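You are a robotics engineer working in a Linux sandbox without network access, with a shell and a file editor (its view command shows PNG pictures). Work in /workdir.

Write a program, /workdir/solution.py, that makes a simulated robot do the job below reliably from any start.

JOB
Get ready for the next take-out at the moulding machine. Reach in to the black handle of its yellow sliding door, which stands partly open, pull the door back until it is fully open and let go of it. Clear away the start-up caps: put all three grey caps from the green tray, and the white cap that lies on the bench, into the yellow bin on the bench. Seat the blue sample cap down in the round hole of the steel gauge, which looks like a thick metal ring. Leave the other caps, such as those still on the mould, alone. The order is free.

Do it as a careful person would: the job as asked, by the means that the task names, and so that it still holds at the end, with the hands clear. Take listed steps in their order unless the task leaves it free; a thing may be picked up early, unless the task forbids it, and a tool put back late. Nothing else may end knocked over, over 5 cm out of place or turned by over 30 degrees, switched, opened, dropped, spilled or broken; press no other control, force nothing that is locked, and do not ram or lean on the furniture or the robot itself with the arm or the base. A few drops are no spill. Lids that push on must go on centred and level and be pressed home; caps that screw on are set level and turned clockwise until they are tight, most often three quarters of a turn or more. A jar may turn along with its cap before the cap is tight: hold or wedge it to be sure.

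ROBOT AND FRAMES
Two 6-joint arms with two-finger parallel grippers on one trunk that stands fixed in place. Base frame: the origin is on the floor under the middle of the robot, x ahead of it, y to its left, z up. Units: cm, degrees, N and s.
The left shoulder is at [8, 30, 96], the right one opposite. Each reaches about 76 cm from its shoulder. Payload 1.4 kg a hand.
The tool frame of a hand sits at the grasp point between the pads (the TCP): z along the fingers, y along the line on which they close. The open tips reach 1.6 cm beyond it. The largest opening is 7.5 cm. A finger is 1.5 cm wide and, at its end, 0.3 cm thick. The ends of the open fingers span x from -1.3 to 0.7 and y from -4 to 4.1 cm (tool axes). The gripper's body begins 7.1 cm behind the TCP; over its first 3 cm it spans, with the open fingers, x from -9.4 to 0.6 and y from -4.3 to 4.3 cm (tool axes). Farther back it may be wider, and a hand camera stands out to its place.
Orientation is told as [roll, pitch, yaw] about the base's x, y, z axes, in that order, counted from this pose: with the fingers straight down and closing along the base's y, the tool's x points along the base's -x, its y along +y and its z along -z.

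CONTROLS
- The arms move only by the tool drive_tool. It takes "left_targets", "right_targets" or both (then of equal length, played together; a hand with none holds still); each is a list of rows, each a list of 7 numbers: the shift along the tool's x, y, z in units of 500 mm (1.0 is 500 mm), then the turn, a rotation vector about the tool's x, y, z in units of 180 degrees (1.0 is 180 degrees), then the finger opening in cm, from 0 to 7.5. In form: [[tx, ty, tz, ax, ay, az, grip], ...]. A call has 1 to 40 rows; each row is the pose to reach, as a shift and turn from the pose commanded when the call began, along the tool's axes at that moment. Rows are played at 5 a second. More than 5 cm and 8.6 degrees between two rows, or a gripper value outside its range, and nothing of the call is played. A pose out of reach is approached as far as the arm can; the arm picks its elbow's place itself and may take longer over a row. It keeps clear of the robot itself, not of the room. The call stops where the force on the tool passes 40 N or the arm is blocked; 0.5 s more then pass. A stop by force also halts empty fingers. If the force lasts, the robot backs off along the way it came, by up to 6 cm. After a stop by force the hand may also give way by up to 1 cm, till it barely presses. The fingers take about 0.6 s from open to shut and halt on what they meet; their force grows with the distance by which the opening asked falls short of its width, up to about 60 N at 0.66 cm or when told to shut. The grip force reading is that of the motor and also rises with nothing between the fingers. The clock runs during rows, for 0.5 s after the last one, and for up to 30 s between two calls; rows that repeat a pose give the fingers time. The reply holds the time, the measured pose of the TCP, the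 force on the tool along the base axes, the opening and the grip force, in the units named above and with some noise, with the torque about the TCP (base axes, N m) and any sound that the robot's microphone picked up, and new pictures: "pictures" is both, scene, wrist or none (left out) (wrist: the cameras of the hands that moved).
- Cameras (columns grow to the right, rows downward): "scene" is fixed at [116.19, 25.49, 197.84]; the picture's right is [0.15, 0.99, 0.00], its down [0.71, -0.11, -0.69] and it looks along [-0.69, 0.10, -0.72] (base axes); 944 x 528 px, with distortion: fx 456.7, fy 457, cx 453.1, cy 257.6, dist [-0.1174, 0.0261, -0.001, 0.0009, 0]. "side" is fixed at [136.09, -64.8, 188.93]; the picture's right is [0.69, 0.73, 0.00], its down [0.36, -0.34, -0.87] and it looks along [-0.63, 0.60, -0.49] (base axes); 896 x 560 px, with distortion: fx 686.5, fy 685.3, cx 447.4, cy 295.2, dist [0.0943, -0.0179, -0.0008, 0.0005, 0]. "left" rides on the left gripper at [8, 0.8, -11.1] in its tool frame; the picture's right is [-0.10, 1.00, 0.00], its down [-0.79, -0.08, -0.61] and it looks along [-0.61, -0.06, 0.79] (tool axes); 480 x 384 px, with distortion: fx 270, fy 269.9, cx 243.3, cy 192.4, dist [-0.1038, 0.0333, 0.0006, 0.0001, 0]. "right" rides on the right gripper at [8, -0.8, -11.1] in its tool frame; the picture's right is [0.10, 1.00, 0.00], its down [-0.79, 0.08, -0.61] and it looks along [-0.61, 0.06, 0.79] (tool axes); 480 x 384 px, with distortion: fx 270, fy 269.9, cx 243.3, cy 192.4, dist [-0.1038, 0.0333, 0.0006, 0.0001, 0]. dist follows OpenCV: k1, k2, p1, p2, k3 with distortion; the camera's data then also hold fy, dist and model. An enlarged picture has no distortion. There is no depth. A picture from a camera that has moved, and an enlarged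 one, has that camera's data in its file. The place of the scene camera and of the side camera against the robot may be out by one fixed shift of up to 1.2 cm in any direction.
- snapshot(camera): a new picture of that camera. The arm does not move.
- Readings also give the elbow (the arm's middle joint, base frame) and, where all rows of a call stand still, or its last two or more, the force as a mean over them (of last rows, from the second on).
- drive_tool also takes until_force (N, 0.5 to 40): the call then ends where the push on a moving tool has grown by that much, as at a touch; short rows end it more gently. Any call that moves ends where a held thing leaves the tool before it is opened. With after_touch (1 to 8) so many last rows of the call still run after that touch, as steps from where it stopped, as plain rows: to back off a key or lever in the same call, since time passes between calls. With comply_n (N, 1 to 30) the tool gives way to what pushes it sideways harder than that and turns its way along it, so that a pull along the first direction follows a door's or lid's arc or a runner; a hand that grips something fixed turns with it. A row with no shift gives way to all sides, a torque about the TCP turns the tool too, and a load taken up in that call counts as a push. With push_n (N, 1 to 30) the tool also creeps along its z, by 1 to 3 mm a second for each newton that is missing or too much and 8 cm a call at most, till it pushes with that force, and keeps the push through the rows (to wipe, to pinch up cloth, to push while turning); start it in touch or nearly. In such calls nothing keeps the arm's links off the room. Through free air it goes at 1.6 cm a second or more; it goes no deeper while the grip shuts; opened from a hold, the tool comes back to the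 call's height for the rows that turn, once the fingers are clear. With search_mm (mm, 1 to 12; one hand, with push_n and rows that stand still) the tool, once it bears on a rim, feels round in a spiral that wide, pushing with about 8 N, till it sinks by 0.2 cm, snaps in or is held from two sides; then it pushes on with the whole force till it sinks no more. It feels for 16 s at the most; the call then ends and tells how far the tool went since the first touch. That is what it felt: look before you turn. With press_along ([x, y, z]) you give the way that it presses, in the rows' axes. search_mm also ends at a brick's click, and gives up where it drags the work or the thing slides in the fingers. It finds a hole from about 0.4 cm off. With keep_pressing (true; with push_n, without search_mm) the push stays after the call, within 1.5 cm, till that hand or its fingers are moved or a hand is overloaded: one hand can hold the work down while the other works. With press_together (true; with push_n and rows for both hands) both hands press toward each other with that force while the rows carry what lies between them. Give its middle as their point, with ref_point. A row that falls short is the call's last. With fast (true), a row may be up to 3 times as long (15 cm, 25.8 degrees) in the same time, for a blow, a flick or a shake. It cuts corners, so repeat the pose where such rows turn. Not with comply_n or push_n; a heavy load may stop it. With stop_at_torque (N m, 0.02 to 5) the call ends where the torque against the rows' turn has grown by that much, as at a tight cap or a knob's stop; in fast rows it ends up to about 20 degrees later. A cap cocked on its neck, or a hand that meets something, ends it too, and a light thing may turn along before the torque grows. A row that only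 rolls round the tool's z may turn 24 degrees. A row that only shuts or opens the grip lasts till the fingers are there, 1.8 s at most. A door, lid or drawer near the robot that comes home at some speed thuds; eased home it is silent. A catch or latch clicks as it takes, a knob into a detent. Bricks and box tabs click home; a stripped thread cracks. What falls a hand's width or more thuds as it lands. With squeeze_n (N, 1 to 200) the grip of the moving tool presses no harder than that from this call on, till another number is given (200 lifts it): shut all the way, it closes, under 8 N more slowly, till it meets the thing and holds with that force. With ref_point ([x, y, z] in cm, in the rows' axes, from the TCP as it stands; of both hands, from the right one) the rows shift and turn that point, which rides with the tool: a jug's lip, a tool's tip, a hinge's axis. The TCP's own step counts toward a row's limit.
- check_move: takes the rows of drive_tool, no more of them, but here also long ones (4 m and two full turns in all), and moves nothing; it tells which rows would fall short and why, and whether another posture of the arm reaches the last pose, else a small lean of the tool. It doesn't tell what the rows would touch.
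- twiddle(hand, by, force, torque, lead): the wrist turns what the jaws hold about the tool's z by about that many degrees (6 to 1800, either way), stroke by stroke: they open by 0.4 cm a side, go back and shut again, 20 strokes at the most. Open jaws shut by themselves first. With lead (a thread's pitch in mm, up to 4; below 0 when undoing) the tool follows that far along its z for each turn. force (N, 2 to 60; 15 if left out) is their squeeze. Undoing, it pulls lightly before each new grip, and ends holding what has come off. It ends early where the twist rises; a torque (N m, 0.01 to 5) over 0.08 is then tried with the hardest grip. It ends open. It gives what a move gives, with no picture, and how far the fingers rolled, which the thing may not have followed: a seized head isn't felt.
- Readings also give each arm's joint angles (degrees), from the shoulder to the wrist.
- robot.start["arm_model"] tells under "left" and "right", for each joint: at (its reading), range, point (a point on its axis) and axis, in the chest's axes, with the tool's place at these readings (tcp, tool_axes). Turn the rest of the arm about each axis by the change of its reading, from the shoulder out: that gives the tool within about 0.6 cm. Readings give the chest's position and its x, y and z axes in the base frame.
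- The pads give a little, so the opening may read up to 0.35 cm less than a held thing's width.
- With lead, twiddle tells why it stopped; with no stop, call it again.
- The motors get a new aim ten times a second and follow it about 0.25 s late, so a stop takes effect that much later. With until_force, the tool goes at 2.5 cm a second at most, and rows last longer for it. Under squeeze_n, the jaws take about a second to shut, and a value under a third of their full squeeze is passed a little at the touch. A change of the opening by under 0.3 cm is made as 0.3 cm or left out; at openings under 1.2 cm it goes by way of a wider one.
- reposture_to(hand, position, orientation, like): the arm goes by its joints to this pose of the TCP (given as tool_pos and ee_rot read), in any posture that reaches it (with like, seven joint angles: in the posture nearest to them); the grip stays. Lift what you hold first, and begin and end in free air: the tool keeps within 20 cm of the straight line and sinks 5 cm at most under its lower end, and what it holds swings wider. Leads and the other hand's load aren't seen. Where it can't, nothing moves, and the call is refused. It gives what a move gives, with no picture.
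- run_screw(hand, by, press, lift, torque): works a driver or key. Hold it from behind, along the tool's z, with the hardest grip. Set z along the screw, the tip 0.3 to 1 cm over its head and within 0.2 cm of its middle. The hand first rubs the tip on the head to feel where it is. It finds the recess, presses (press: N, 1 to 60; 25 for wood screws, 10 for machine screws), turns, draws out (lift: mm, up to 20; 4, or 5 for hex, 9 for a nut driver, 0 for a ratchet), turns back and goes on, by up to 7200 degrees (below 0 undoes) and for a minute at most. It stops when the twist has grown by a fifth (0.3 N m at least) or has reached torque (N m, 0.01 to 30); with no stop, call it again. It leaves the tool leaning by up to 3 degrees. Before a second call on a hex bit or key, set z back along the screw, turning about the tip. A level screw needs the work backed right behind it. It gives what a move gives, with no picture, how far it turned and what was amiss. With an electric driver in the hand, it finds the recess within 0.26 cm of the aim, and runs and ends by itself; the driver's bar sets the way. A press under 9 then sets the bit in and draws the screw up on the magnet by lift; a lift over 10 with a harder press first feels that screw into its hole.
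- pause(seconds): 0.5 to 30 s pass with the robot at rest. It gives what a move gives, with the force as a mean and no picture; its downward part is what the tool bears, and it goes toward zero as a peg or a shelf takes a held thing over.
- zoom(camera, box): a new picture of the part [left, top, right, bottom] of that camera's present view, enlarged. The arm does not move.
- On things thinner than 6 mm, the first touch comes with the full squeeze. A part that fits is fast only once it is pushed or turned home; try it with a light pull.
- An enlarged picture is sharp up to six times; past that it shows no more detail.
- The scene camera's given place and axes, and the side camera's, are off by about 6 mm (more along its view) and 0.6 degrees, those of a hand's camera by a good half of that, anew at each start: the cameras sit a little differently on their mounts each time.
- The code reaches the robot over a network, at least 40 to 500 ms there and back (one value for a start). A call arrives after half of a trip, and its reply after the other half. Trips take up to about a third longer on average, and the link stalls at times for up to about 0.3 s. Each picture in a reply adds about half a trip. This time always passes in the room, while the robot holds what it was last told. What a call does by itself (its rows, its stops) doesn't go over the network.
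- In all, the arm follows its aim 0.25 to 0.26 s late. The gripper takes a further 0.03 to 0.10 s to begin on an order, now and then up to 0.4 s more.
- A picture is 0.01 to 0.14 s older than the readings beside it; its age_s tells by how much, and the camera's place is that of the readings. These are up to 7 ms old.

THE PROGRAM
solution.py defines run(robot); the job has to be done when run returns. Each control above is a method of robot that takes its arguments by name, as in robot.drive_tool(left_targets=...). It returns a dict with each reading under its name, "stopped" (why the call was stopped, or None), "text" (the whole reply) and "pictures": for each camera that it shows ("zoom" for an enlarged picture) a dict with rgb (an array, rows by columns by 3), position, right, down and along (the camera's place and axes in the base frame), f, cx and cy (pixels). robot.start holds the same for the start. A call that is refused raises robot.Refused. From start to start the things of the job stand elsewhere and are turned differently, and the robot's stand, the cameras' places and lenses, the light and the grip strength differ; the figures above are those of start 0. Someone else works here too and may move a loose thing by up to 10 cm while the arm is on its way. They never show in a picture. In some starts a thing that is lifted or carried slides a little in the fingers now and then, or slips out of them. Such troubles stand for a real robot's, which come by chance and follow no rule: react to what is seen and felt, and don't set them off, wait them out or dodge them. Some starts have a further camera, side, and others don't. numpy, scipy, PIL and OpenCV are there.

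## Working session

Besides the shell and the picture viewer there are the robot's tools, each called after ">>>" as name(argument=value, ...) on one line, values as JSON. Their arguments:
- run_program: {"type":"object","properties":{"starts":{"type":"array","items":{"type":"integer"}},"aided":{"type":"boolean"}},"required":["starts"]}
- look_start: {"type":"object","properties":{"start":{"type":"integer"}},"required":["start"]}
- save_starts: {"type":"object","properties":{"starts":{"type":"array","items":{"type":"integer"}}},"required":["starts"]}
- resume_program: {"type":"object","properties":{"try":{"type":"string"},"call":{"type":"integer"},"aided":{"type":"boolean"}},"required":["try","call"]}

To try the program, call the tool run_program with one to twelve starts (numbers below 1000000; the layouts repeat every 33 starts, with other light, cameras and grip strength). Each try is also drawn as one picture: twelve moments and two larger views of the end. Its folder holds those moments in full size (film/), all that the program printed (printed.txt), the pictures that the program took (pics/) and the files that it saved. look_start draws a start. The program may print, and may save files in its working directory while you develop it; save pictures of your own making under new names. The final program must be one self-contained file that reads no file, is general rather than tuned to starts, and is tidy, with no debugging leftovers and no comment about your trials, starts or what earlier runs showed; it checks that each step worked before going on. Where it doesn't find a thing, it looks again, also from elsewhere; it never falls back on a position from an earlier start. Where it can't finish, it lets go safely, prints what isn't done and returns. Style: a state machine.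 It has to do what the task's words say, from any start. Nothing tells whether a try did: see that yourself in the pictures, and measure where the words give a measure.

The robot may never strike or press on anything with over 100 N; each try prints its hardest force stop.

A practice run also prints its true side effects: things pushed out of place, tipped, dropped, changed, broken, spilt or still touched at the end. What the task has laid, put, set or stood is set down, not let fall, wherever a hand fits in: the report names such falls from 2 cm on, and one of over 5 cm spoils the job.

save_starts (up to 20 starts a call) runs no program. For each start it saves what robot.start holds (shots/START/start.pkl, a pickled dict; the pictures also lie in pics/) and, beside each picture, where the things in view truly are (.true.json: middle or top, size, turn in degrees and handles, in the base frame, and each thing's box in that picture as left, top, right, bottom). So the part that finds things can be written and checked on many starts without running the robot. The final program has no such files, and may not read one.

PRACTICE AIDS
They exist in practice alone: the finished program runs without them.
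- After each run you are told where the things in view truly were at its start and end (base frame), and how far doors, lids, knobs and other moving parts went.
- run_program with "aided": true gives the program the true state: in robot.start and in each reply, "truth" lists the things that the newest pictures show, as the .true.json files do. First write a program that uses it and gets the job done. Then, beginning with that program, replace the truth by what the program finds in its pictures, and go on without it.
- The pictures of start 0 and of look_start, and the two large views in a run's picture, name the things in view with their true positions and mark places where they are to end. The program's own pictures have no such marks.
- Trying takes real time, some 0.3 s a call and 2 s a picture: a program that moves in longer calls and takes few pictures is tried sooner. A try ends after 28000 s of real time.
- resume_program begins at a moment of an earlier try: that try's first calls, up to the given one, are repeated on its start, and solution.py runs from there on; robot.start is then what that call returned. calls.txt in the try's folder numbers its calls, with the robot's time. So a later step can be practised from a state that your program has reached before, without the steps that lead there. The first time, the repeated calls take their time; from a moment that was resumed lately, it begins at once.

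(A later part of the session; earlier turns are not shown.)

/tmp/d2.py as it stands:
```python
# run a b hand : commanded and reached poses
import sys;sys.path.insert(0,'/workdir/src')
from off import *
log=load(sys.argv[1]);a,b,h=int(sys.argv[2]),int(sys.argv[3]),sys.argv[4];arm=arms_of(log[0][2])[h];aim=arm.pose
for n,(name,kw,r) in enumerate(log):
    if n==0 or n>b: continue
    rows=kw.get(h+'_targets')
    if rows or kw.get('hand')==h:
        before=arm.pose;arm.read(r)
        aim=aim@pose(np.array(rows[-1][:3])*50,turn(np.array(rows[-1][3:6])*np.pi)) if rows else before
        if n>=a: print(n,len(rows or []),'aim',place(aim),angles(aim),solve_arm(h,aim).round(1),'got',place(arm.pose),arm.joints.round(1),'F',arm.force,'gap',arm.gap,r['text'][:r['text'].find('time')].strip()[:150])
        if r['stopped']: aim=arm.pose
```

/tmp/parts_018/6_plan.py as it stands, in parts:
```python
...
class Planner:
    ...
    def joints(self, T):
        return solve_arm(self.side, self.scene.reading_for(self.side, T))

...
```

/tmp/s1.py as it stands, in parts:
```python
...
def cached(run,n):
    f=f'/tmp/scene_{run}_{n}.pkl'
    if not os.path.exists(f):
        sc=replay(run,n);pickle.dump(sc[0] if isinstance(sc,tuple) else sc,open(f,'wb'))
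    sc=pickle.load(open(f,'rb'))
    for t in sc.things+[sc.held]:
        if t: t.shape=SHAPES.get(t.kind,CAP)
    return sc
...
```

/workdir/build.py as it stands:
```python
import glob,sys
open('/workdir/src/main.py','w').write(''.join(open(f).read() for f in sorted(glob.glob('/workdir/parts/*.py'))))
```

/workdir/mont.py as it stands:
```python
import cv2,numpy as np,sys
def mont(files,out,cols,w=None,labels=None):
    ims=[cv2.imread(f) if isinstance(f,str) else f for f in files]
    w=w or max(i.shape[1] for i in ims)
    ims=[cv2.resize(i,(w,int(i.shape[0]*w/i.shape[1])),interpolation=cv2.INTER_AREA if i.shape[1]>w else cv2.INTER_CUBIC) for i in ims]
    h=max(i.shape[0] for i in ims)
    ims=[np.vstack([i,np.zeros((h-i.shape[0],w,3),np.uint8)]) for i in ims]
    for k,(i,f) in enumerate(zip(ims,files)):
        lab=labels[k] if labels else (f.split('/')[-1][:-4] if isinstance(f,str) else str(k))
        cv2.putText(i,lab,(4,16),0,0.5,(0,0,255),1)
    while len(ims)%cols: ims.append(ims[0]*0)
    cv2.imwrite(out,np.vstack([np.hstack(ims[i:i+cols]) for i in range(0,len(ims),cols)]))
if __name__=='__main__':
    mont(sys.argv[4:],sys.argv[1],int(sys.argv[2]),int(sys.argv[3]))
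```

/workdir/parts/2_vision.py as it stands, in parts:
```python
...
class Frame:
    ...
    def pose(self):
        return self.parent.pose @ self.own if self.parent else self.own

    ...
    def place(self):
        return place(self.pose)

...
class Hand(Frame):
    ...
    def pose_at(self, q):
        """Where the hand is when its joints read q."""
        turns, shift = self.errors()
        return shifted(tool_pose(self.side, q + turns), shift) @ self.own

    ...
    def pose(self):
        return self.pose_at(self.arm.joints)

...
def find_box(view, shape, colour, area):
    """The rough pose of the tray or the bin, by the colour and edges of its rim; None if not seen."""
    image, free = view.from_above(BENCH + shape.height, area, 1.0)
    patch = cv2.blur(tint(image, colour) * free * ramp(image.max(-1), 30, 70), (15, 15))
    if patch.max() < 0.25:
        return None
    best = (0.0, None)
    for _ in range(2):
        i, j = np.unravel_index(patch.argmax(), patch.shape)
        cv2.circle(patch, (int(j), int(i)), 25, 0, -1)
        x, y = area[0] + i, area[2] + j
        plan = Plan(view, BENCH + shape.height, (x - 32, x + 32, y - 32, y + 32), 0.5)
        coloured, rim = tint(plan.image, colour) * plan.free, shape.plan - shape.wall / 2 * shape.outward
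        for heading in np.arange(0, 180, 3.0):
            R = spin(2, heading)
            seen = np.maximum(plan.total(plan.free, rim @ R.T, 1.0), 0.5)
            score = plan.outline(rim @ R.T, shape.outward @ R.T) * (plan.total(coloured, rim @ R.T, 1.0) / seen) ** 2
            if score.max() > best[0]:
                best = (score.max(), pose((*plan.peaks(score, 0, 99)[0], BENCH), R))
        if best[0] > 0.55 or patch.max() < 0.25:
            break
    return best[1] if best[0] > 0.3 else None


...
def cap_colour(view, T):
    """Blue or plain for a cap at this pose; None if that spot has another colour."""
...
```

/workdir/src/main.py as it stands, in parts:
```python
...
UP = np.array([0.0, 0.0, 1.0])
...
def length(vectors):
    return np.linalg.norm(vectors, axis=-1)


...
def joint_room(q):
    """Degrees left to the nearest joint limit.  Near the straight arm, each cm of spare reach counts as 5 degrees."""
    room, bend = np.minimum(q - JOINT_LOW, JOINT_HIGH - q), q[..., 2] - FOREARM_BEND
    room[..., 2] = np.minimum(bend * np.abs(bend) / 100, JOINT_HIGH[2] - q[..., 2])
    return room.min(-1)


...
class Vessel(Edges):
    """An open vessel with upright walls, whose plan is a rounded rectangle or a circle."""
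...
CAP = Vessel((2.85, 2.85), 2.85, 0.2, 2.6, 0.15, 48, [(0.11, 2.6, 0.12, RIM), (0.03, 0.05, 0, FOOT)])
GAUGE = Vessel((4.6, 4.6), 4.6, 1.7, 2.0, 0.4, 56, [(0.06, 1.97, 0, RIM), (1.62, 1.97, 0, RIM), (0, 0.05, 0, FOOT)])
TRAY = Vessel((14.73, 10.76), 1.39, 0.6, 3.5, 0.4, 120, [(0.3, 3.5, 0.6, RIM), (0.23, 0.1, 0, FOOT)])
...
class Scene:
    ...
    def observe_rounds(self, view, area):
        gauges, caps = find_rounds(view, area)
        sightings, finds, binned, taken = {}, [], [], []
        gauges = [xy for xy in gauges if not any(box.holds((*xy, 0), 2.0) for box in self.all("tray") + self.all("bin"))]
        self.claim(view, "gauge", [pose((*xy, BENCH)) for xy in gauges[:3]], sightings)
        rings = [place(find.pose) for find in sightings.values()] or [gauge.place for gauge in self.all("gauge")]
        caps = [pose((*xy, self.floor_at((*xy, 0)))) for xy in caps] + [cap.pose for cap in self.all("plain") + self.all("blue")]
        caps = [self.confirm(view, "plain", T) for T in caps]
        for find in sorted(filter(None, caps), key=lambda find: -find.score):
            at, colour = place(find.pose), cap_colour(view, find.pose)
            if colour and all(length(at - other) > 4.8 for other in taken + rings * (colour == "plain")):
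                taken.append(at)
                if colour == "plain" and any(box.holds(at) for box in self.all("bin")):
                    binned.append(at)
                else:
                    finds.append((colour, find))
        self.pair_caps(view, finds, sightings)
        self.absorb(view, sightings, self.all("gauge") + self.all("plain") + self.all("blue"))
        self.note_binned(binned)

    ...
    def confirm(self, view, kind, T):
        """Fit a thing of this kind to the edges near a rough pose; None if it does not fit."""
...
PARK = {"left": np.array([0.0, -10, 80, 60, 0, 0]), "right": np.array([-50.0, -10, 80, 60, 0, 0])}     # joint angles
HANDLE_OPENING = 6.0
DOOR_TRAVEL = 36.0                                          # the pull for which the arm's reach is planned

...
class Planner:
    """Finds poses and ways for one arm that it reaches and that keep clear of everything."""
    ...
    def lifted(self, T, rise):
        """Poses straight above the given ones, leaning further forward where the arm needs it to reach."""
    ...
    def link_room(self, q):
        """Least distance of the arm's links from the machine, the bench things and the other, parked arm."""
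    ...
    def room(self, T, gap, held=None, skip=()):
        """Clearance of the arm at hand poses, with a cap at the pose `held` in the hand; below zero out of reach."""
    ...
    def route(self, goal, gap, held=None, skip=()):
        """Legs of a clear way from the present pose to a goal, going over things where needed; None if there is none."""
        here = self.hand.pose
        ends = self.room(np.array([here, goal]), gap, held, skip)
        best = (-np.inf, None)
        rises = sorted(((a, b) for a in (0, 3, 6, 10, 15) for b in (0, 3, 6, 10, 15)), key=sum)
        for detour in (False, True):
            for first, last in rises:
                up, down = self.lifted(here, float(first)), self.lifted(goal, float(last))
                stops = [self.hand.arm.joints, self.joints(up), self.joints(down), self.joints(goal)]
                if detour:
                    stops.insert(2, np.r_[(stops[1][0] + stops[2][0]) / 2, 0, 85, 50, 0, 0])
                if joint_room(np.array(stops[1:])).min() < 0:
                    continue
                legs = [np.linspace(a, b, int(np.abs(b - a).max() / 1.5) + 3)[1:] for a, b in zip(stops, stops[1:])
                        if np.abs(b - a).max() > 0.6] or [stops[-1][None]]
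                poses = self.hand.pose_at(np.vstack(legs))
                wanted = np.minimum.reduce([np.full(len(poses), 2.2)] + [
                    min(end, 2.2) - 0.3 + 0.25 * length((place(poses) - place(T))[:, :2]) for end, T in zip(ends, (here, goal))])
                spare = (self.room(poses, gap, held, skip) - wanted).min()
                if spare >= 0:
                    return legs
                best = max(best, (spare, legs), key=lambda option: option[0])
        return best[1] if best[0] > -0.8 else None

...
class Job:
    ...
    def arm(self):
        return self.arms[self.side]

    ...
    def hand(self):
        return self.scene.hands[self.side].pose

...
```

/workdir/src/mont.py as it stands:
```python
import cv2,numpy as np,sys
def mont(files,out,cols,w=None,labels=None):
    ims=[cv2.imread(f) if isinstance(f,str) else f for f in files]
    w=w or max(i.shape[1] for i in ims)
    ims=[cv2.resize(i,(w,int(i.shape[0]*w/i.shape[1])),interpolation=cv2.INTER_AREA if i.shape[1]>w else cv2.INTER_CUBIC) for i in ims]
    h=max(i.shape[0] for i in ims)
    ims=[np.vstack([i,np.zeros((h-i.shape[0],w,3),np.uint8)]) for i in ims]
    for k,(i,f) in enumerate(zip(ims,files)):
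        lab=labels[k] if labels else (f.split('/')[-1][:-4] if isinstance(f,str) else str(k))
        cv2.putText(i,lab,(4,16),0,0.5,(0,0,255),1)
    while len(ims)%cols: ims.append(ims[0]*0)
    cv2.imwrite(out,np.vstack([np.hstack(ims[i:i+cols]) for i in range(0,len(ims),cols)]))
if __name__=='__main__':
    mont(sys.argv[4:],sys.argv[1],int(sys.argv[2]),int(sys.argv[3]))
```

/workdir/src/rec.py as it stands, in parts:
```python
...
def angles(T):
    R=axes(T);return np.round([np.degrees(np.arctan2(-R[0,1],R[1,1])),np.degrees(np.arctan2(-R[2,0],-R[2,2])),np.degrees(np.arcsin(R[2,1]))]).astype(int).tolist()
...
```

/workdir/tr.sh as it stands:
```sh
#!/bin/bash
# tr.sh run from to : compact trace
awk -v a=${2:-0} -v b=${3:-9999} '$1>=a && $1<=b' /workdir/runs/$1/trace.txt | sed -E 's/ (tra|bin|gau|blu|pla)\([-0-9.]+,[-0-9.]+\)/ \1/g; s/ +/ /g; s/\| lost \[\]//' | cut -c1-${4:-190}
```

View /tmp/a.png

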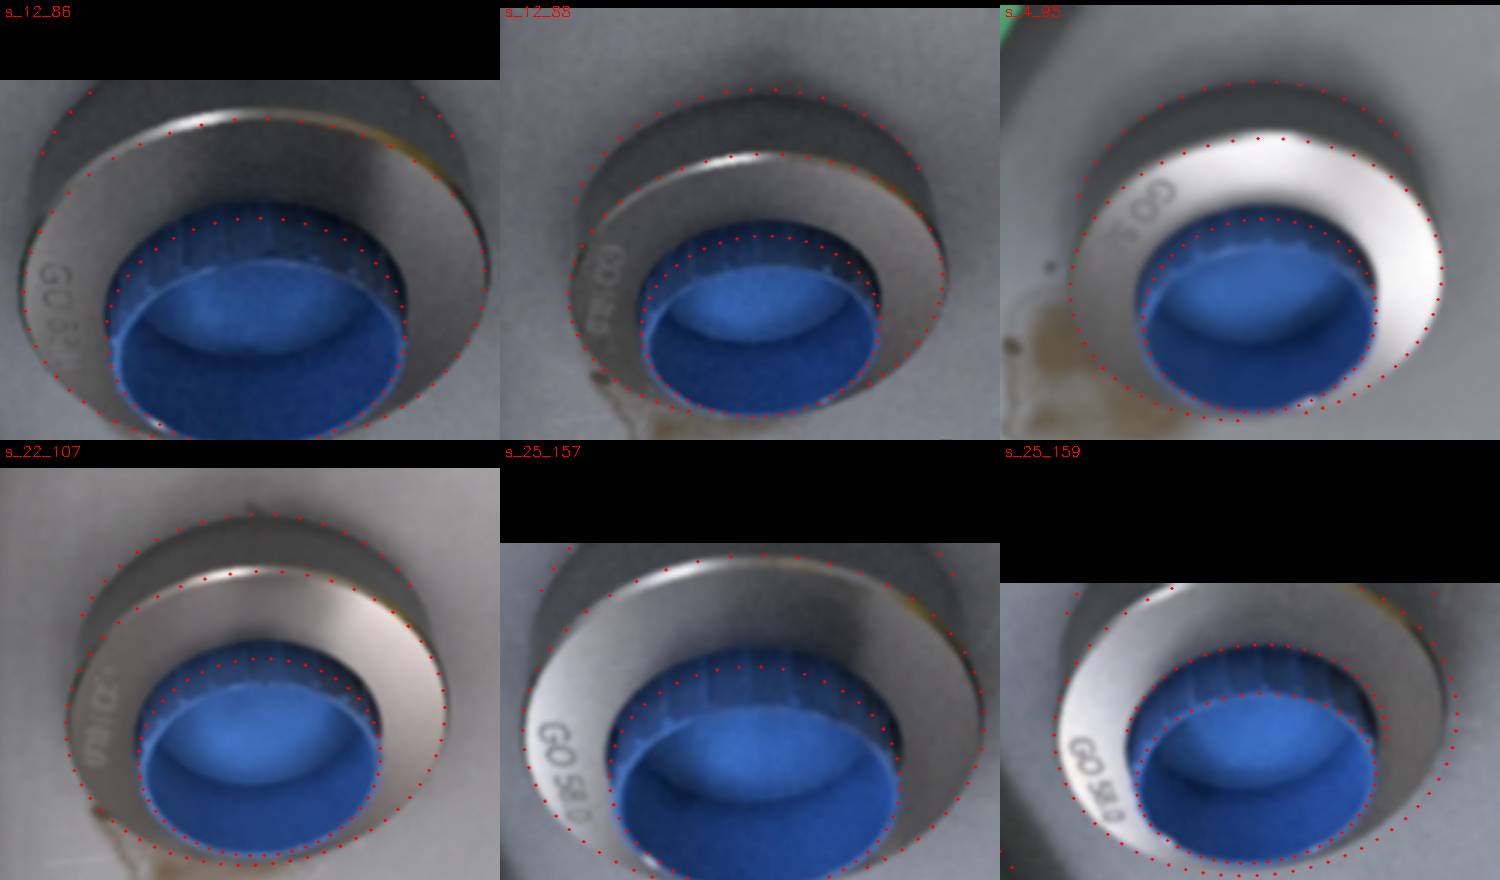

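```bash
cd /workdir; export OMP_NUM_THREADS=1 OPENBLAS_NUM_THREADS=1; python3 - <<'E'
import sys;sys.path.insert(0,'/tmp');from ed import *
sub(S,"""        caps = [self.confirm(view, "plain", T) for T in caps]
""","""        caps = [self.confirm(view, cap_colour(view, T) or "plain", T) for T in caps + [pose(at + GAUGE.floor * UP) for at in rings]]
""")
sub(G,"GAUGE = Vessel((4.6, 4.6), 4.6, 1.7, 2.0, 0.4,","GAUGE = Vessel((4.6, 4.6), 4.6, 1.7, 2.0, 0.45,")
E
python3 build.py; (python3 /tmp/s1.py 018_start{1,2,4,9,12} > /tmp/o1 2>&1 &  python3 /tmp/s1.py 018_start{19,22,25,28} > /tmp/o2 2>&1; wait); cat /tmp/o1 /tmp/o2
```

```text
018_start1 96 y [-0.02  0.06  0.12] t1 | 98 y [-0.05 -0.    0.11] t1
018_start2 94 y [-0.11 -0.03  0.23] t0 | 96 y [ 0.03  0.02  0.08] t0
018_start4 91 y [ 0.02  0.06 -0.  ] t2 | 93 y [ 0.07  0.11 -0.02] t3 | 95 y [ 0.03  0.11 -0.05] t2
018_start9 181 y [-0.04  0.02  0.1 ] t0 | 183 y [ 0.    0.    0.08] t1
018_start12 86 y [-0.14 -0.03  0.2 ] t0 | 88 y [ 0.    0.06  0.18] t1 | 90 y [-0.02  0.05  0.1 ] t1 | 92 y [-0.07  0.    0.15] t0
018_start19 87 y [-0.22 -0.07  0.31] t0 | 89 y [-0.08  0.02  0.13] t2
018_start22 105 y [-0.11 -0.03  0.16] t1 | 107 y [-0.03  0.05  0.09] t1 | 109 y [-0.09 -0.06  0.13] t2 | 111 y [-0.1   0.    0.15] t1
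018_start25 157 y [ 0.12  0.02  0.08] t1 | 159 y [ 0.63 -0.08 -0.6 ] t2
018_start28 102 y [-0.02 -0.02  0.11] t1 | 104 y [-0.04 -0.02  0.12] t1
```

```bash
cd /workdir; ./tr.sh 018_start28 0 125 200; ./tr.sh 018_start28 150 200 200
```

```text
 0 0 look tra bin gau  inbin 0
 0 0 look tra bin gau pla pla pla pla pla  inbin 0
 0 0 look bin  inbin 0
 0 0 look tra bin pla pla pla pla blu  inbin 0
 0 0 find_door right
 5 19 pick_start_up_cap left
 7 30 look tra bin gau pla pla*(58.2,27.5)err(0.23,-0.28) pla  inbin 0
 9 35 look tra bin gau pla pla*(58.1,27.4)err(0.10,-0.35) pla  inbin 0
 13 44 deliver left
 15 49 look bin*(64.5,-5.5)err(-0.33,-0.06)  inbin 0 held True [0.35 2.65 1.4 ] tilt 2
 17 56 look bin*(64.5,-5.5)err(-0.29,-0.09)  inbin 0 held True [0.39 2.64 1.34] tilt 25
 18 61 release left [60.09 -6.58 79. ] [-4, 36, -22] gap 0.35 cap z 76.79 tilt 22
 21 67 look bin  inbin 0
 21 67 pick_start_up_cap left
 25 96 look tra gau pla*(52.0,20.9)err(0.26,-0.15) pla blu  inbin 0
 27 99 look tra gau pla*(52.0,20.9)err(0.26,-0.13) pla blu  inbin 0
 32 110 deliver right
 34 115 look tra bin*(64.9,-5.6)err(0.06,-0.17) gau pla  inbin 1 held True [0.26 2.68 1.13] tilt 18
 36 123 look tra bin*(65.1,-5.9)err(0.32,-0.49) gau pla  inbin 1 held True [0.3 2.66 1.03] tilt 31
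 37 129 release right [69.78 -8.46 79.12] [77, 35, -27] gap 0.54 cap z 77.01 tilt 28
 40 135 look tra bin gau pla  inbin 1
 40 135 pick_start_up_cap right
 43 155 look tra bin gau pla pla*(51.8,27.4)err(0.26,-0.10) blu  inbin 1
 45 161 look tra pla | lost ['plain'] inbin 1
 47 167 look tra bin gau pla pla*(56.3,18.4)err(0.32,-0.16) blu  inbin 1
 49 172 look tra bin pla*(56.3,18.4)err(0.33,-0.19)  inbin 1
 53 181 deliver left
 55 186 look bin*(64.8,-5.5)err(-0.00,-0.15)  inbin 1 held True [ 0.37 -2.73 1.42] tilt 1
 57 192 look bin*(64.9,-5.2)err(0.13,0.15)  inbin 2 held True [ 0.39 -2.73 1.4 ] tilt 42
 58 197 release left [67.18 -1. 80.28] [-67, 32, 39] gap 0.32 cap z 77.46 tilt 39
 61 203 look bin  inbin 2
 61 203 pick_start_up_cap left
 64 233 look tra bin gau pla*(48.2,4.2)err(0.35,0.05) blu  inbin 2
 66 237 look tra bin pla*(48.1,4.2)err(0.32,0.01)  inbin 2
 71 247 deliver right
 74 253 look tra bin*(65.0,-5.5)err(0.21,-0.14) gau  inbin 2 held True [ 0.17 -2.69 1.49] tilt 11
 76 260 look tra bin*(65.0,-5.5)err(0.18,-0.09)  inbin 3 held True [ 0.08 -2.7 1.54] tilt 17
 77 266 release right [60.11 -7.06 80.16] [-10, 21, 14] gap 0.3 cap z 78.08 tilt 12
 80 271 look tra bin  inbin 3
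 80 271 pick_start_up_cap right
 80 271 pick_sample right
 83 284 look tra gau blu*(49.6,45.4)err(0.44,-0.19)  inbin 3
 85 288 look tra gau blu*(49.5,45.5)err(0.33,-0.14)  inbin 3
 88 296 offer_sample left
 90 298 look tra gau*(63.9,40.7)err(0.42,-0.33)  inbin 3 held True [ 0.51 -0. 1.77] tilt 6
 92 302 look tra gau*(63.9,40.8)err(0.40,-0.25)  inbin 3 held True [ 0.5 -0.01 1.78] tilt 18
 92 302 blue-gauge [-0.08 -0.54 5.56] tilt 18.0 true [ 0. -0.6 5.6] 18 gauge [63.5, 41.0, 75.0] F [-0.4 -1.1 1.6]
 92 302 insert_sample left
 94 305 look tra gau*(63.9,40.8)err(0.30,0.07)  inbin 3 held True [ 0.49 -0.01 1.79] tilt 18
 94 305 blue-gauge [ 0.08 -0.29 3.12] tilt 18.0 true [ 0.1 -0.3 3.1] 18 gauge [63.5, 41.0, 75.0] F [6.1 0.9 0. ]
 98 313 look tra gau*(64.0,40.7)err(0.53,-0.26)  inbin 3 held True [ 0.46 -0. 1.82] tilt 1
 98 313 blue-gauge [0.03 0.05 0.37] tilt 0.9 true [0. 0. 0.4] 1 gauge [63.5, 41.0, 75.0] F [-5.7 -0.7 1.8]
 98 313 release left [63.56 40.67 77.86] [17, 30, -1] gap 5.62 cap z 76.06 tilt 1
101 319 check_sample left
102 319 look tra gau*(64.0,40.8)err(0.49,-0.18) blu  inbin 3
102 319 blue-gauge [-0.01 -0.02 0.11] tilt 0.9 true [0. 0. 0.1] 0 gauge [63.5, 41.0, 75.0] F [ 0.4 1.1 -3.7]
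104 321 look tra gau*(64.1,40.8)err(0.59,-0.21) blu  inbin 3
104 321 blue-gauge [-0.04 -0.02 0.12] tilt 1.2 true [0. 0. 0.1] 0 gauge [63.5, 41.0, 75.0] F [-4.7 0.6 -1.3]
104 321 grip_handle left
110 336 pull_door left
155 386 inspect left
157 393 look tra bin gau blu | lost ['plain'] inbin 3
157 393 blue-gauge [-0.01 -0.01 0.08] tilt 1.3 true None 0 gauge None F [2.8 1.4 3.1]
158 393 look tra bin gau pla blu  inbin 3
158 393 blue-gauge [-0.03 -0.01 0.1 ] tilt 1.0 true None 0 gauge None F [2.8 1.4 3.1]
158 393 pick_start_up_cap left
160 409 look | lost ['plain'] inbin 3
160 409 blue-gauge [-0.03 -0.01 0.1 ] tilt 1.0 true None 0 gauge None F [2.3 1. 1.7]
160 409 SETBACK the cap is no longer at its place [21.88 45.11 95.68] gap 5.97
160 409 recover left
161 410 pick_start_up_cap left
163 415 look tra bin gau blu | lost ['plain'] inbin 3
163 415 blue-gauge [-0.03 -0.01 0.08] tilt 1.1 true None 0 gauge None F [-1.4 0.5 -3.7]
164 415 look tra bin gau pla blu  inbin 3
164 415 blue-gauge [-0.04 -0.01 0.09] tilt 1.0 true None 0 gauge None F [-1.4 0.5 -3.7]
166 430 look | lost ['plain'] inbin 3
166 430 blue-gauge [-0.04 -0.01 0.09] tilt 1.0 true None 0 gauge None F [-1.5 1. -0.5]
166 430 SETBACK the cap is no longer at its place [21.13 45.35 95.66] gap 5.97
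166 430 recover left
167 432 pick_start_up_cap left
169 436 look tra bin gau blu | lost ['plain'] inbin 3
169 436 blue-gauge [-0.03 -0.01 0.08] tilt 1.0 true None 0 gauge None F [-2.6 -0.1 -3.3]
170 436 look tra bin gau pla blu  inbin 3
170 436 blue-gauge [-0.04 -0.01 0.08] tilt 1.0 true None 0 gauge None F [-2.6 -0.1 -3.3]
172 450 look gau blu | lost ['plain'] inbin 3
172 450 blue-gauge [-0.04 -0.01 0.08] tilt 0.9 true None 0 gauge None F [ 1.9 -0.1 2.9]
172 450 SETBACK the cap is no longer at its place [21.32 44.93 95.54] gap 5.97
172 450 recover left
173 452 pick_start_up_cap left
175 456 look tra bin gau blu | lost ['plain'] inbin 3
175 456 blue-gauge [-0.04 -0.01 0.08] tilt 1.0 true None 0 gauge None F [-3. 0.7 -4.3]
176 456 look tra bin gau pla blu  inbin 3
176 456 blue-gauge [-0.04 -0.01 0.08] tilt 1.0 true None 0 gauge None F [-3. 0.7 -4.3]
178 471 look blu | lost ['plain'] inbin 3
178 471 blue-gauge [-0.04 -0.01 0.08] tilt 1.0 true None 0 gauge None F [2.4 0.7 1.4]
178 471 SETBACK the cap is no longer at its place [21.1 45.26 95.8 ] gap 5.97
178 471 recover left
179 472 pick_start_up_cap left
181 476 look tra bin gau blu | lost ['plain'] inbin 3
181 476 blue-gauge [-0.04 -0.01 0.07] tilt 1.0 true None 0 gauge None F [-3.5 -0.3 -4.6]
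182 476 look tra bin gau pla blu  inbin 3
182 476 blue-gauge [-0.05 -0.01 0.07] tilt 1.0 true None 0 gauge None F [-3.5 -0.3 -4.6]
184 492 look | lost ['plain'] inbin 3
184 492 blue-gauge [-0.05 -0.01 0.07] tilt 1.0 true None 0 gauge None F [2. 0.2 0.4]
184 492 SETBACK the cap is no longer at its place [20.91 45.31 95.56] gap 5.97
184 492 recover left
185 493 pick_start_up_cap left
187 497 look tra bin gau blu | lost ['plain'] inbin 3
187 497 blue-gauge [-0.05 -0. 0.07] tilt 1.1 true None 0 gauge None F [-1.6 1.1 -2.7]
188 497 look tra bin gau pla blu  inbin 3
188 497 blue-gauge [-0.05 -0. 0.07] tilt 1.0 true None 0 gauge None F [-1.6 1.1 -2.7]
190 513 look gau blu | lost ['plain'] inbin 3
190 513 blue-gauge [-0.05 -0. 0.07] tilt 1.0 true None 0 gauge None F [1.4 0.6 2.1]
190 513 SETBACK the cap is no longer at its place [21.12 45.18 95.52] gap 5.97
190 513 recover left
191 514 pick_start_up_cap left
193 518 look tra bin gau blu | lost ['plain'] inbin 3
193 518 blue-gauge [-0.05 -0. 0.07] tilt 1.1 true None 0 gauge None F [-2.6 1.1 -3.1]
194 518 look tra bin gau pla blu  inbin 3
194 518 blue-gauge [-0.05 -0. 0.07] tilt 1.1 true None 0 gauge None F [-2.6 1.1 -3.1]
196 534 look | lost ['plain'] inbin 3
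196 534 blue-gauge [-0.05 -0. 0.07] tilt 1.1 true None 0 gauge None F [2.1 0.7 1.5]
196 534 SETBACK the cap is no longer at its place [20.91 45.35 95.62] gap 5.97
196 534 recover left
197 535 pick_start_up_cap left
199 539 look tra bin gau blu | lost ['plain'] inbin 3
199 539 blue-gauge [-0.05 -0. 0.06] tilt 1.1 true None 0 gauge None F [-3.4 2.2 -6.6]
200 539 look tra bin gau pla blu  inbin 3
200 539 blue-gauge [-0.05 -0. 0.06] tilt 1.1 true None 0 gauge None F [-3.4 2.2 -6.6]
```

```bash
cd /workdir; ls runs/018_start28/ov | head -80 | tr '\n' ' '; python3 mont.py /tmp/a.png 2 750 runs/018_start28/ov/158.jpg runs/018_start28/ov/160.jpg runs/018_start28/ov/157.jpg runs/018_start28/ov/080.jpg
```

```text
000_0.jpg 000_1.jpg 000_2.jpg 000_3.jpg 007.jpg 009.jpg 015.jpg 017.jpg 021.jpg 025.jpg 027.jpg 034.jpg 036.jpg 040.jpg 043.jpg 045.jpg 047.jpg 049.jpg 055.jpg 057.jpg 061.jpg 064.jpg 066.jpg 074.jpg 076.jpg 080.jpg 083.jpg 085.jpg 090.jpg 092.jpg 094.jpg 098.jpg 102.jpg 104.jpg 157.jpg 158.jpg 160.jpg 163.jpg 164.jpg 166.jpg 169.jpg 170.jpg 172.jpg 175.jpg 176.jpg 178.jpg 181.jpg 182.jpg 184.jpg 187.jpg 188.jpg 190.jpg 193.jpg 194.jpg 196.jpg 199.jpg 200.jpg 202.jpg 205.jpg 206.jpg 208.jpg 211.jpg 212.jpg 214.jpg 217.jpg 218.jpg 220.jpg 223.jpg 224.jpg 226.jpg 229.jpg 230.jpg 
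```

View /tmp/a.png

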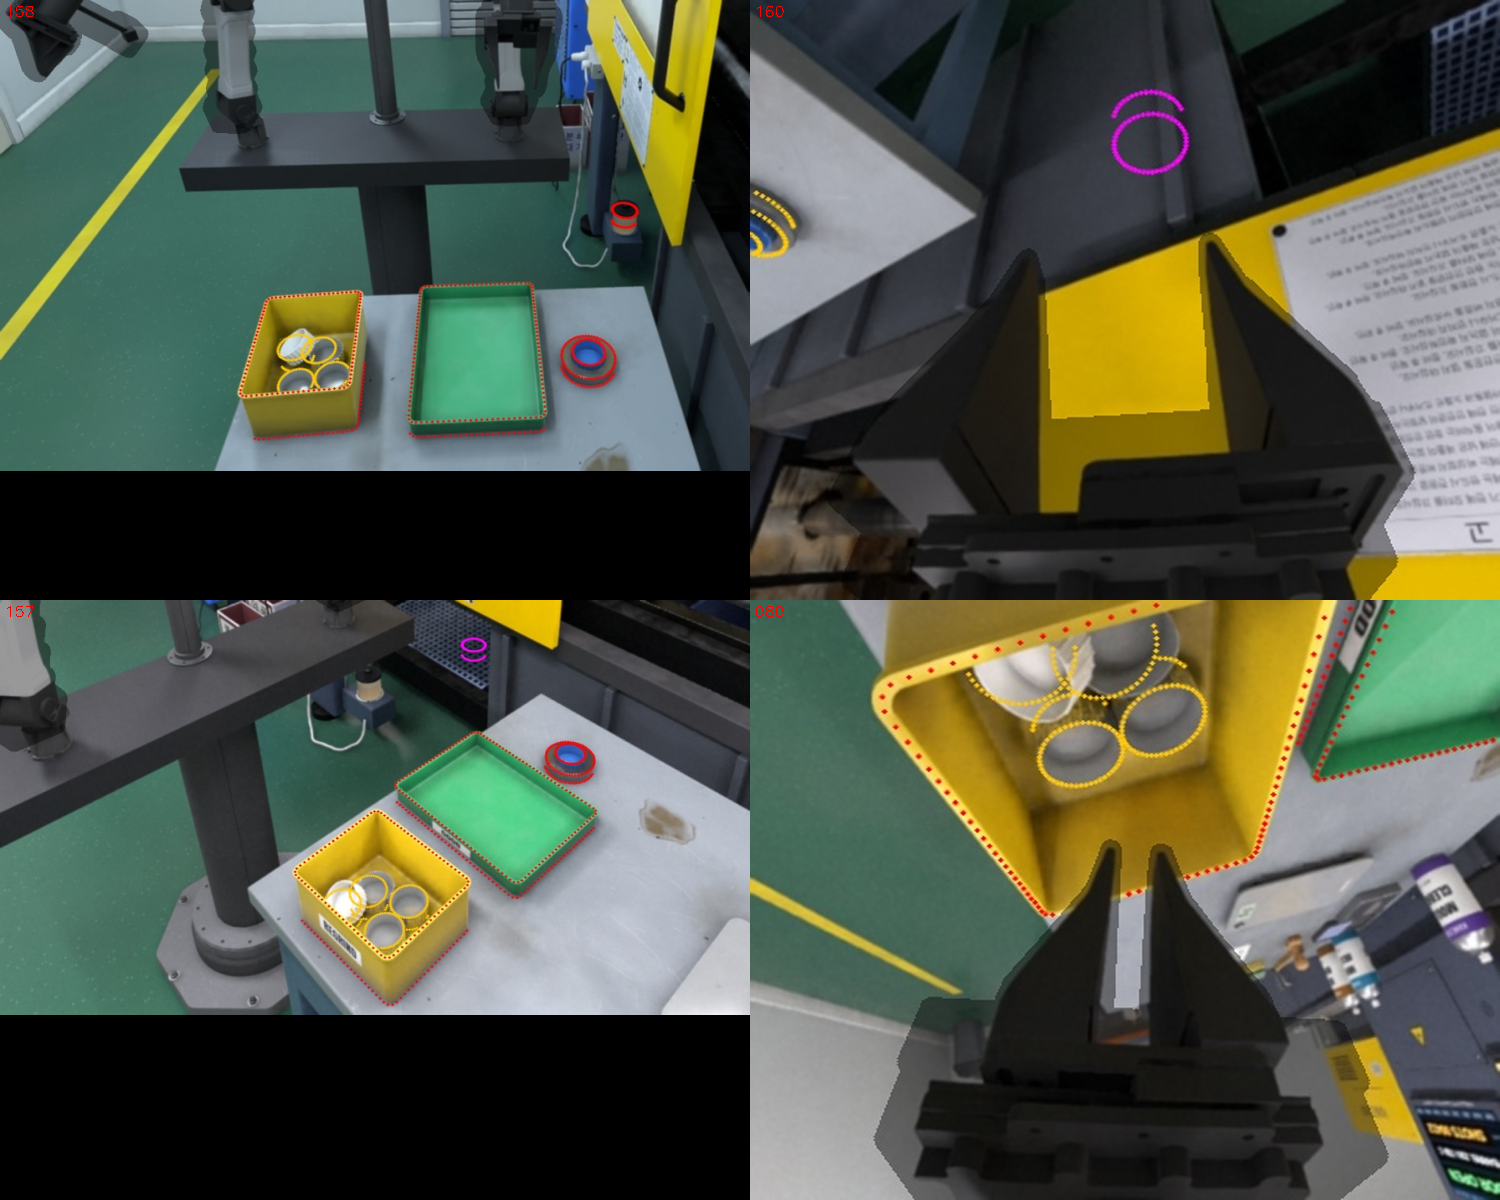

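```bash
cd /workdir; export OMP_NUM_THREADS=1 OPENBLAS_NUM_THREADS=1; ./tr.sh 018_start1 96 170 200; cat > /tmp/p3.py <<'E'
import sys;sys.path.insert(0,'/tmp')
from s1 import *
sc=cached('018_start1',155);p=Planner(sc,'left');H=sc.hands['left']
print(sc.door.place,place(H.pose),angles(H.pose),H.arm.joints)
goal=H.pose_at(PARK['left']);print(place(goal),p.room(np.array([H.pose,goal]),6))
q=np.linspace(H.arm.joints,PARK['left'],25);T=H.pose_at(q)
print(np.c_[place(T),p.room(T,6),p.link_room(q),joint_room(q)])
print(p.route(goal,6))
E
python3 /tmp/p3.py
```

```text
 96 307 look tra gau*(59.3,38.9)err(0.32,-0.16) blu  inbin 3
 96 307 blue-gauge [-0.03 0.06 0.14] tilt 1.1 true [0. 0. 0.1] 0 gauge [59.0, 39.1, 75.0] F [-1.5 -0.1 -1.8]
 98 310 look tra gau*(59.4,39.1)err(0.38,-0.04) blu  inbin 3
 98 310 blue-gauge [-0.08 -0.01 0.15] tilt 0.8 true [0. 0. 0.1] 0 gauge [59.0, 39.1, 75.0] F [7.6 1.7 1. ]
 98 310 grip_handle left
104 326 pull_door left
154 392 inspect left
154 392 SETBACK no clear way [ 18.07 46.07 122.65] gap 5.99
154 392 recover left
155 394 inspect left
155 394 SETBACK no clear way [ 18.12 46.17 122.68] gap 5.99
155 394 recover left
156 395 inspect left
156 395 SETBACK no clear way [ 18.13 46.17 122.67] gap 5.99
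156 395 recover left
157 396 end, real 777 s cpu 102
[  22.95   50.38  121.74] [  18.06   46.29  122.88] [52, 84, 0] [ 79.37 -56.18 109.6   39.18 -26.97   4.68]
[  40.37   29.92  115.86] [ 3.33  5.  ]
[[ 18.06  46.29 122.88   3.33   5.    31.82]
 [ 18.88  46.38 122.8    3.17   5.    33.75]
 [ 19.74  46.43 122.7    2.84   5.    35.67]
 [ 20.64  46.43 122.58   1.82   5.    37.59]
 [ 21.58  46.38 122.45   0.8    5.    39.52]
 [ 22.56  46.28 122.29  -0.17   5.    41.44]
 [ 23.56  46.11 122.11  -0.64   5.    41.61]
 [ 24.59  45.87 121.91  -0.33   5.    40.75]
 [ 25.65  45.57 121.7    0.07   5.    39.88]
 [ 26.71  45.19 121.46  -0.49   4.81  39.01]
 [ 27.79  44.74 121.2   -0.34   4.52  38.14]
 [ 28.87  44.21 120.93   0.49   4.44  37.28]
 [ 29.95  43.6  120.64   1.47   4.59  36.41]
 [ 31.03  42.9  120.33   2.72   4.98  35.54]
 [ 32.09  42.12 120.     3.89   5.    34.67]
 [ 33.12  41.26 119.66   4.95   5.    33.81]
 [ 34.13  40.31 119.3    5.     5.    32.94]
 [ 35.1   39.28 118.92   5.     5.    32.07]
 [ 36.03  38.17 118.53   5.     5.    31.2 ]
 [ 36.92  36.98 118.12   5.     5.    30.34]
 [ 37.74  35.71 117.7    5.     5.    29.47]
 [ 38.51  34.36 117.26   5.     5.    28.6 ]
 [ 39.2   32.95 116.81   5.     5.    27.73]
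 [ 39.83  31.46 116.34   5.     5.    26.87]
 [ 40.37  29.92 115.86   5.     5.    26.  ]]
None
```

```bash
cd /workdir; export OMP_NUM_THREADS=1 OPENBLAS_NUM_THREADS=1; python3 - <<'E'
import sys;sys.path.insert(0,'/tmp');from ed import *
cut(P,"        for detour in (False, True):\n","        return best[1] if best[0]","""        for detour, (first, last) in product(range(4), rises):
            up, down = self.joints(self.lifted(here, float(first))), self.joints(self.lifted(goal, float(last)))
            swing_first, swing_last, raised = np.r_[down[0], up[1:]], np.r_[up[0], down[1:]], (up[0] + down[0]) / 2
            via = (up, swing_first, swing_last, np.r_[raised, 0, 85, 50, 0, 0])[detour]
            stops = [self.hand.arm.joints, up, via, down, self.joints(goal)]
            if joint_room(np.array(stops[1:])).min() < 0:
                continue
            legs = [np.linspace(a, b, int(np.abs(b - a).max() / 1.5) + 3)[1:] for a, b in zip(stops, stops[1:])
                    if np.abs(b - a).max() > 0.6] or [stops[-1][None]]
            poses = self.hand.pose_at(np.vstack(legs))
            wanted = np.minimum.reduce([np.full(len(poses), 2.2)] + [
                min(end, 2.2) - 0.3 + 0.25 * length((place(poses) - place(T))[:, :2]) for end, T in zip(ends, (here, goal))])
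            spare = (self.room(poses, gap, held, skip) - wanted).min()
            if spare >= 0:
                return legs
            best = max(best, (spare, legs), key=lambda option: option[0])
""")
sub(P,"""            swing_first, swing_last, raised = np.r_[down[0], up[1:]], np.r_[up[0], down[1:]], (up[0] + down[0]) / 2
            via = (up, swing_first, swing_last, np.r_[raised, 0, 85, 50, 0, 0])[detour]
""","""            swing_first, swing_last = np.r_[down[0], up[1:]], np.r_[up[0], down[1:]]
            via = (up, swing_first, swing_last, np.r_[(up[0] + down[0]) / 2, RAISED])[detour]
""")
sub(P,"HANDLE_OPENING = 6.0\n","RAISED = np.array([0.0, 85, 50, 0, 0])                      # the other joints' angles for a swing over everything\nHANDLE_OPENING = 6.0\n")
E
python3 build.py; sed -i 's/^print(np.c_.*//; s/^print(p.route(goal,6))/import time;t=time.time();r=p.route(goal,6);print(r and [l[-1] for l in r],time.time()-t,p.room(H.pose_at(np.vstack(r)),6).min())/' /tmp/p3.py; python3 /tmp/p3.py; cat /tmp/b1.py
```

```text
[  22.95   50.38  121.74] [  18.06   46.29  122.88] [52, 84, 0] [ 79.37 -56.18 109.6   39.18 -26.97   4.68]
[  40.37   29.92  115.86] [ 3.33  5.  ]
[array([ -0.  , -56.18, 109.6 ,  39.18, -26.97,   4.68]), array([ -0., -10.,  80.,  60.,   0.,  -0.])] 0.27809834480285645 2.48520827293396
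import sys;sys.path.insert(0,'/workdir/src')
from off import *
run=sys.argv[1];log=load(run)
for n in map(int,sys.argv[2:]):
    sc=replay(run,n)
    if isinstance(sc,tuple): sc=sc[0]
    kw,r=log[n][1:];h=next(s for s in SIDES if s+'_targets' in kw);H=sc.hands[h];T=H.pose;box=sc.one('bin')
    P=hand_points(round(sc.arms[h].gap*2)/2);c=BIN.clearance(carry(inverse(box.pose)@T,P));i=np.argsort(c)[:3]
    B=H.links_at(sc.arms[h].joints);lc=BIN.clearance(carry(inverse(box.pose),B))-LINK_RADIUS
    print(n,h,'q',sc.arms[h].joints.round(0),'at',place(T),angles(T),'F',sc.arms[h].force,'\n  hand',c[i],P[i].tolist(),'z',carry(T,P)[:,2].min().round(2),'links',lc.min().round(2),lc.argmin())
    if sc.held: C=carry(sc.held.pose,CAP_POINTS);print('  cap',BIN.clearance(carry(inverse(box.pose),C)).min().round(2),'z',C[:,2].min().round(2),[t.shape.clearance(carry(inverse(t.pose),C)).min().round(1) for t in sc.all('binned')])
```

```bash
cd /workdir; export OMP_NUM_THREADS=1 OPENBLAS_NUM_THREADS=1; cat /tmp/b2.py; python3 /tmp/d2.py 018_start9 87 89 right;python3 /tmp/d2.py 018_start9 125 126 right; (python3 /tmp/b1.py 018_start9 89 > /tmp/o1 & python3 /tmp/b1.py 018_start9 126 >/tmp/o2; wait); cat /tmp/o1 /tmp/o2; ls runs/018_start9/film
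```

```text
import sys;sys.path.insert(0,'/workdir/src')
from off import *
run=sys.argv[1];log=load(run);ims=[]
for n in map(int,sys.argv[2:]):
    sc=replay(run,n)
    kw,r=log[n][1:];h=next(s for s in SIDES if s+'_targets' in kw);H=sc.hands[h];T=H.pose
    im=np.full((800,1400,3),255,np.uint8)
    def dots(P,c,rad=1):
        for x,y,z in P:
            if abs(y)<6: cv2.circle(im,(int(350+x*22),int(700+z*22)),rad,c,-1)
            if -3<x<13: cv2.circle(im,(int(1050+y*22),int(700+z*22)),rad,c,-1)
    dots(hand_points(round(sc.arms[h].gap*2)/2),(0,0,0),2)
    for t in sc.standing():
        Q=np.vstack([t.shape.plan+z*UP for z in np.linspace(0,t.shape.height,6)]);dots(carry(inverse(T)@t.pose,Q),{'bin':(0,170,220),'tray':(0,160,0)}.get(t.kind,(255,0,0)),2)
        dots(carry(inverse(T)@t.pose,t.shape.plan+t.shape.height*UP),(0,0,255),2)
    if sc.held: dots(carry(sc.held.own,CAP_POINTS),(200,0,200),2)
    P=carry(T,hand_points(.5));print(n,[(t.kind,t.shape.clearance(carry(inverse(t.pose),P)).min().round(1)) for t in sc.standing()], [(t.kind,(t.shape.clearance(carry(inverse(t.pose),H.links_at(sc.arms[h].joints)))-LINK_RADIUS).min().round(1)) for t in sc.standing()])
    cv2.imwrite('/tmp/b_%s_%d.png'%(run,n),im)
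87 8 aim [ 73.35 -19.21  92.94] [29, 55, -13] [  8.2  63.   36.2  25.3   9.3 -22.5] got [ 73.21 -19.11  93.46] [  8.4  62.   37.3  24.9   9.  -22.3] F [-1.7  0.3  0.1] gap 0.34 
89 17 aim [ 73.37 -19.6   80.93] [30, 48, -11] [  8.   76.3  32.8  22.3   9.1 -22.7] got [ 74.44 -19.22  84.08] [  8.1  73.9  33.2  20.1   9.3 -22.6] F [-9.4 -1.7  4.1] gap 0.34 
126 17 aim [ 73.57 -18.72  80.5 ] [33, 50, -10] [  7.8  78.4  30.   22.6  13.1 -23.5] got [ 74.4  -18.47  82.98] [  7.8  76.4  30.4  21.   13.3 -23.4] F [-15.3  -2.3   2.7] gap 0.36 
89 right q [  8.  74.  33.  20.   9. -23.] at [ 74.08 -19.05  82.86] [29, 49, -10] F [-9.4 -1.7  4.1] 
  hand [ 2.09  2.44  2.55] [[0.7, 4.6, -5.6], [0.4114285714285714, 4.337142857142857, -5.6], [0.7, 4.6, -7.0]] z 81.13 links 5.52 16
  cap 1.79 z 79.13 [np.float64(2.8), np.float64(2.1), np.float64(2.1)]
126 right q [  8.  76.  30.  21.  13. -23.] at [ 73.99 -18.33  81.8 ] [33, 50, -7] F [-15.3  -2.3   2.7] 
  hand [ 1.48  1.75  1.78] [[0.7, 4.6, -5.6], [0.7, 4.6, -7.0], [0.4114285714285714, 4.337142857142857, -5.6]] z 80.06 links 4.52 16
  cap 1.12 z 78.45 [np.float64(3.1), np.float64(1.6), np.float64(1.5)]
00_0s.png
01_33s.png
02_74s.png
03_105s.png
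04_146s.png
05_192s.png
06_236s.png
07_295s.png
08_369s.png
09_462s.png
10_572s.png
11_685s.png
```

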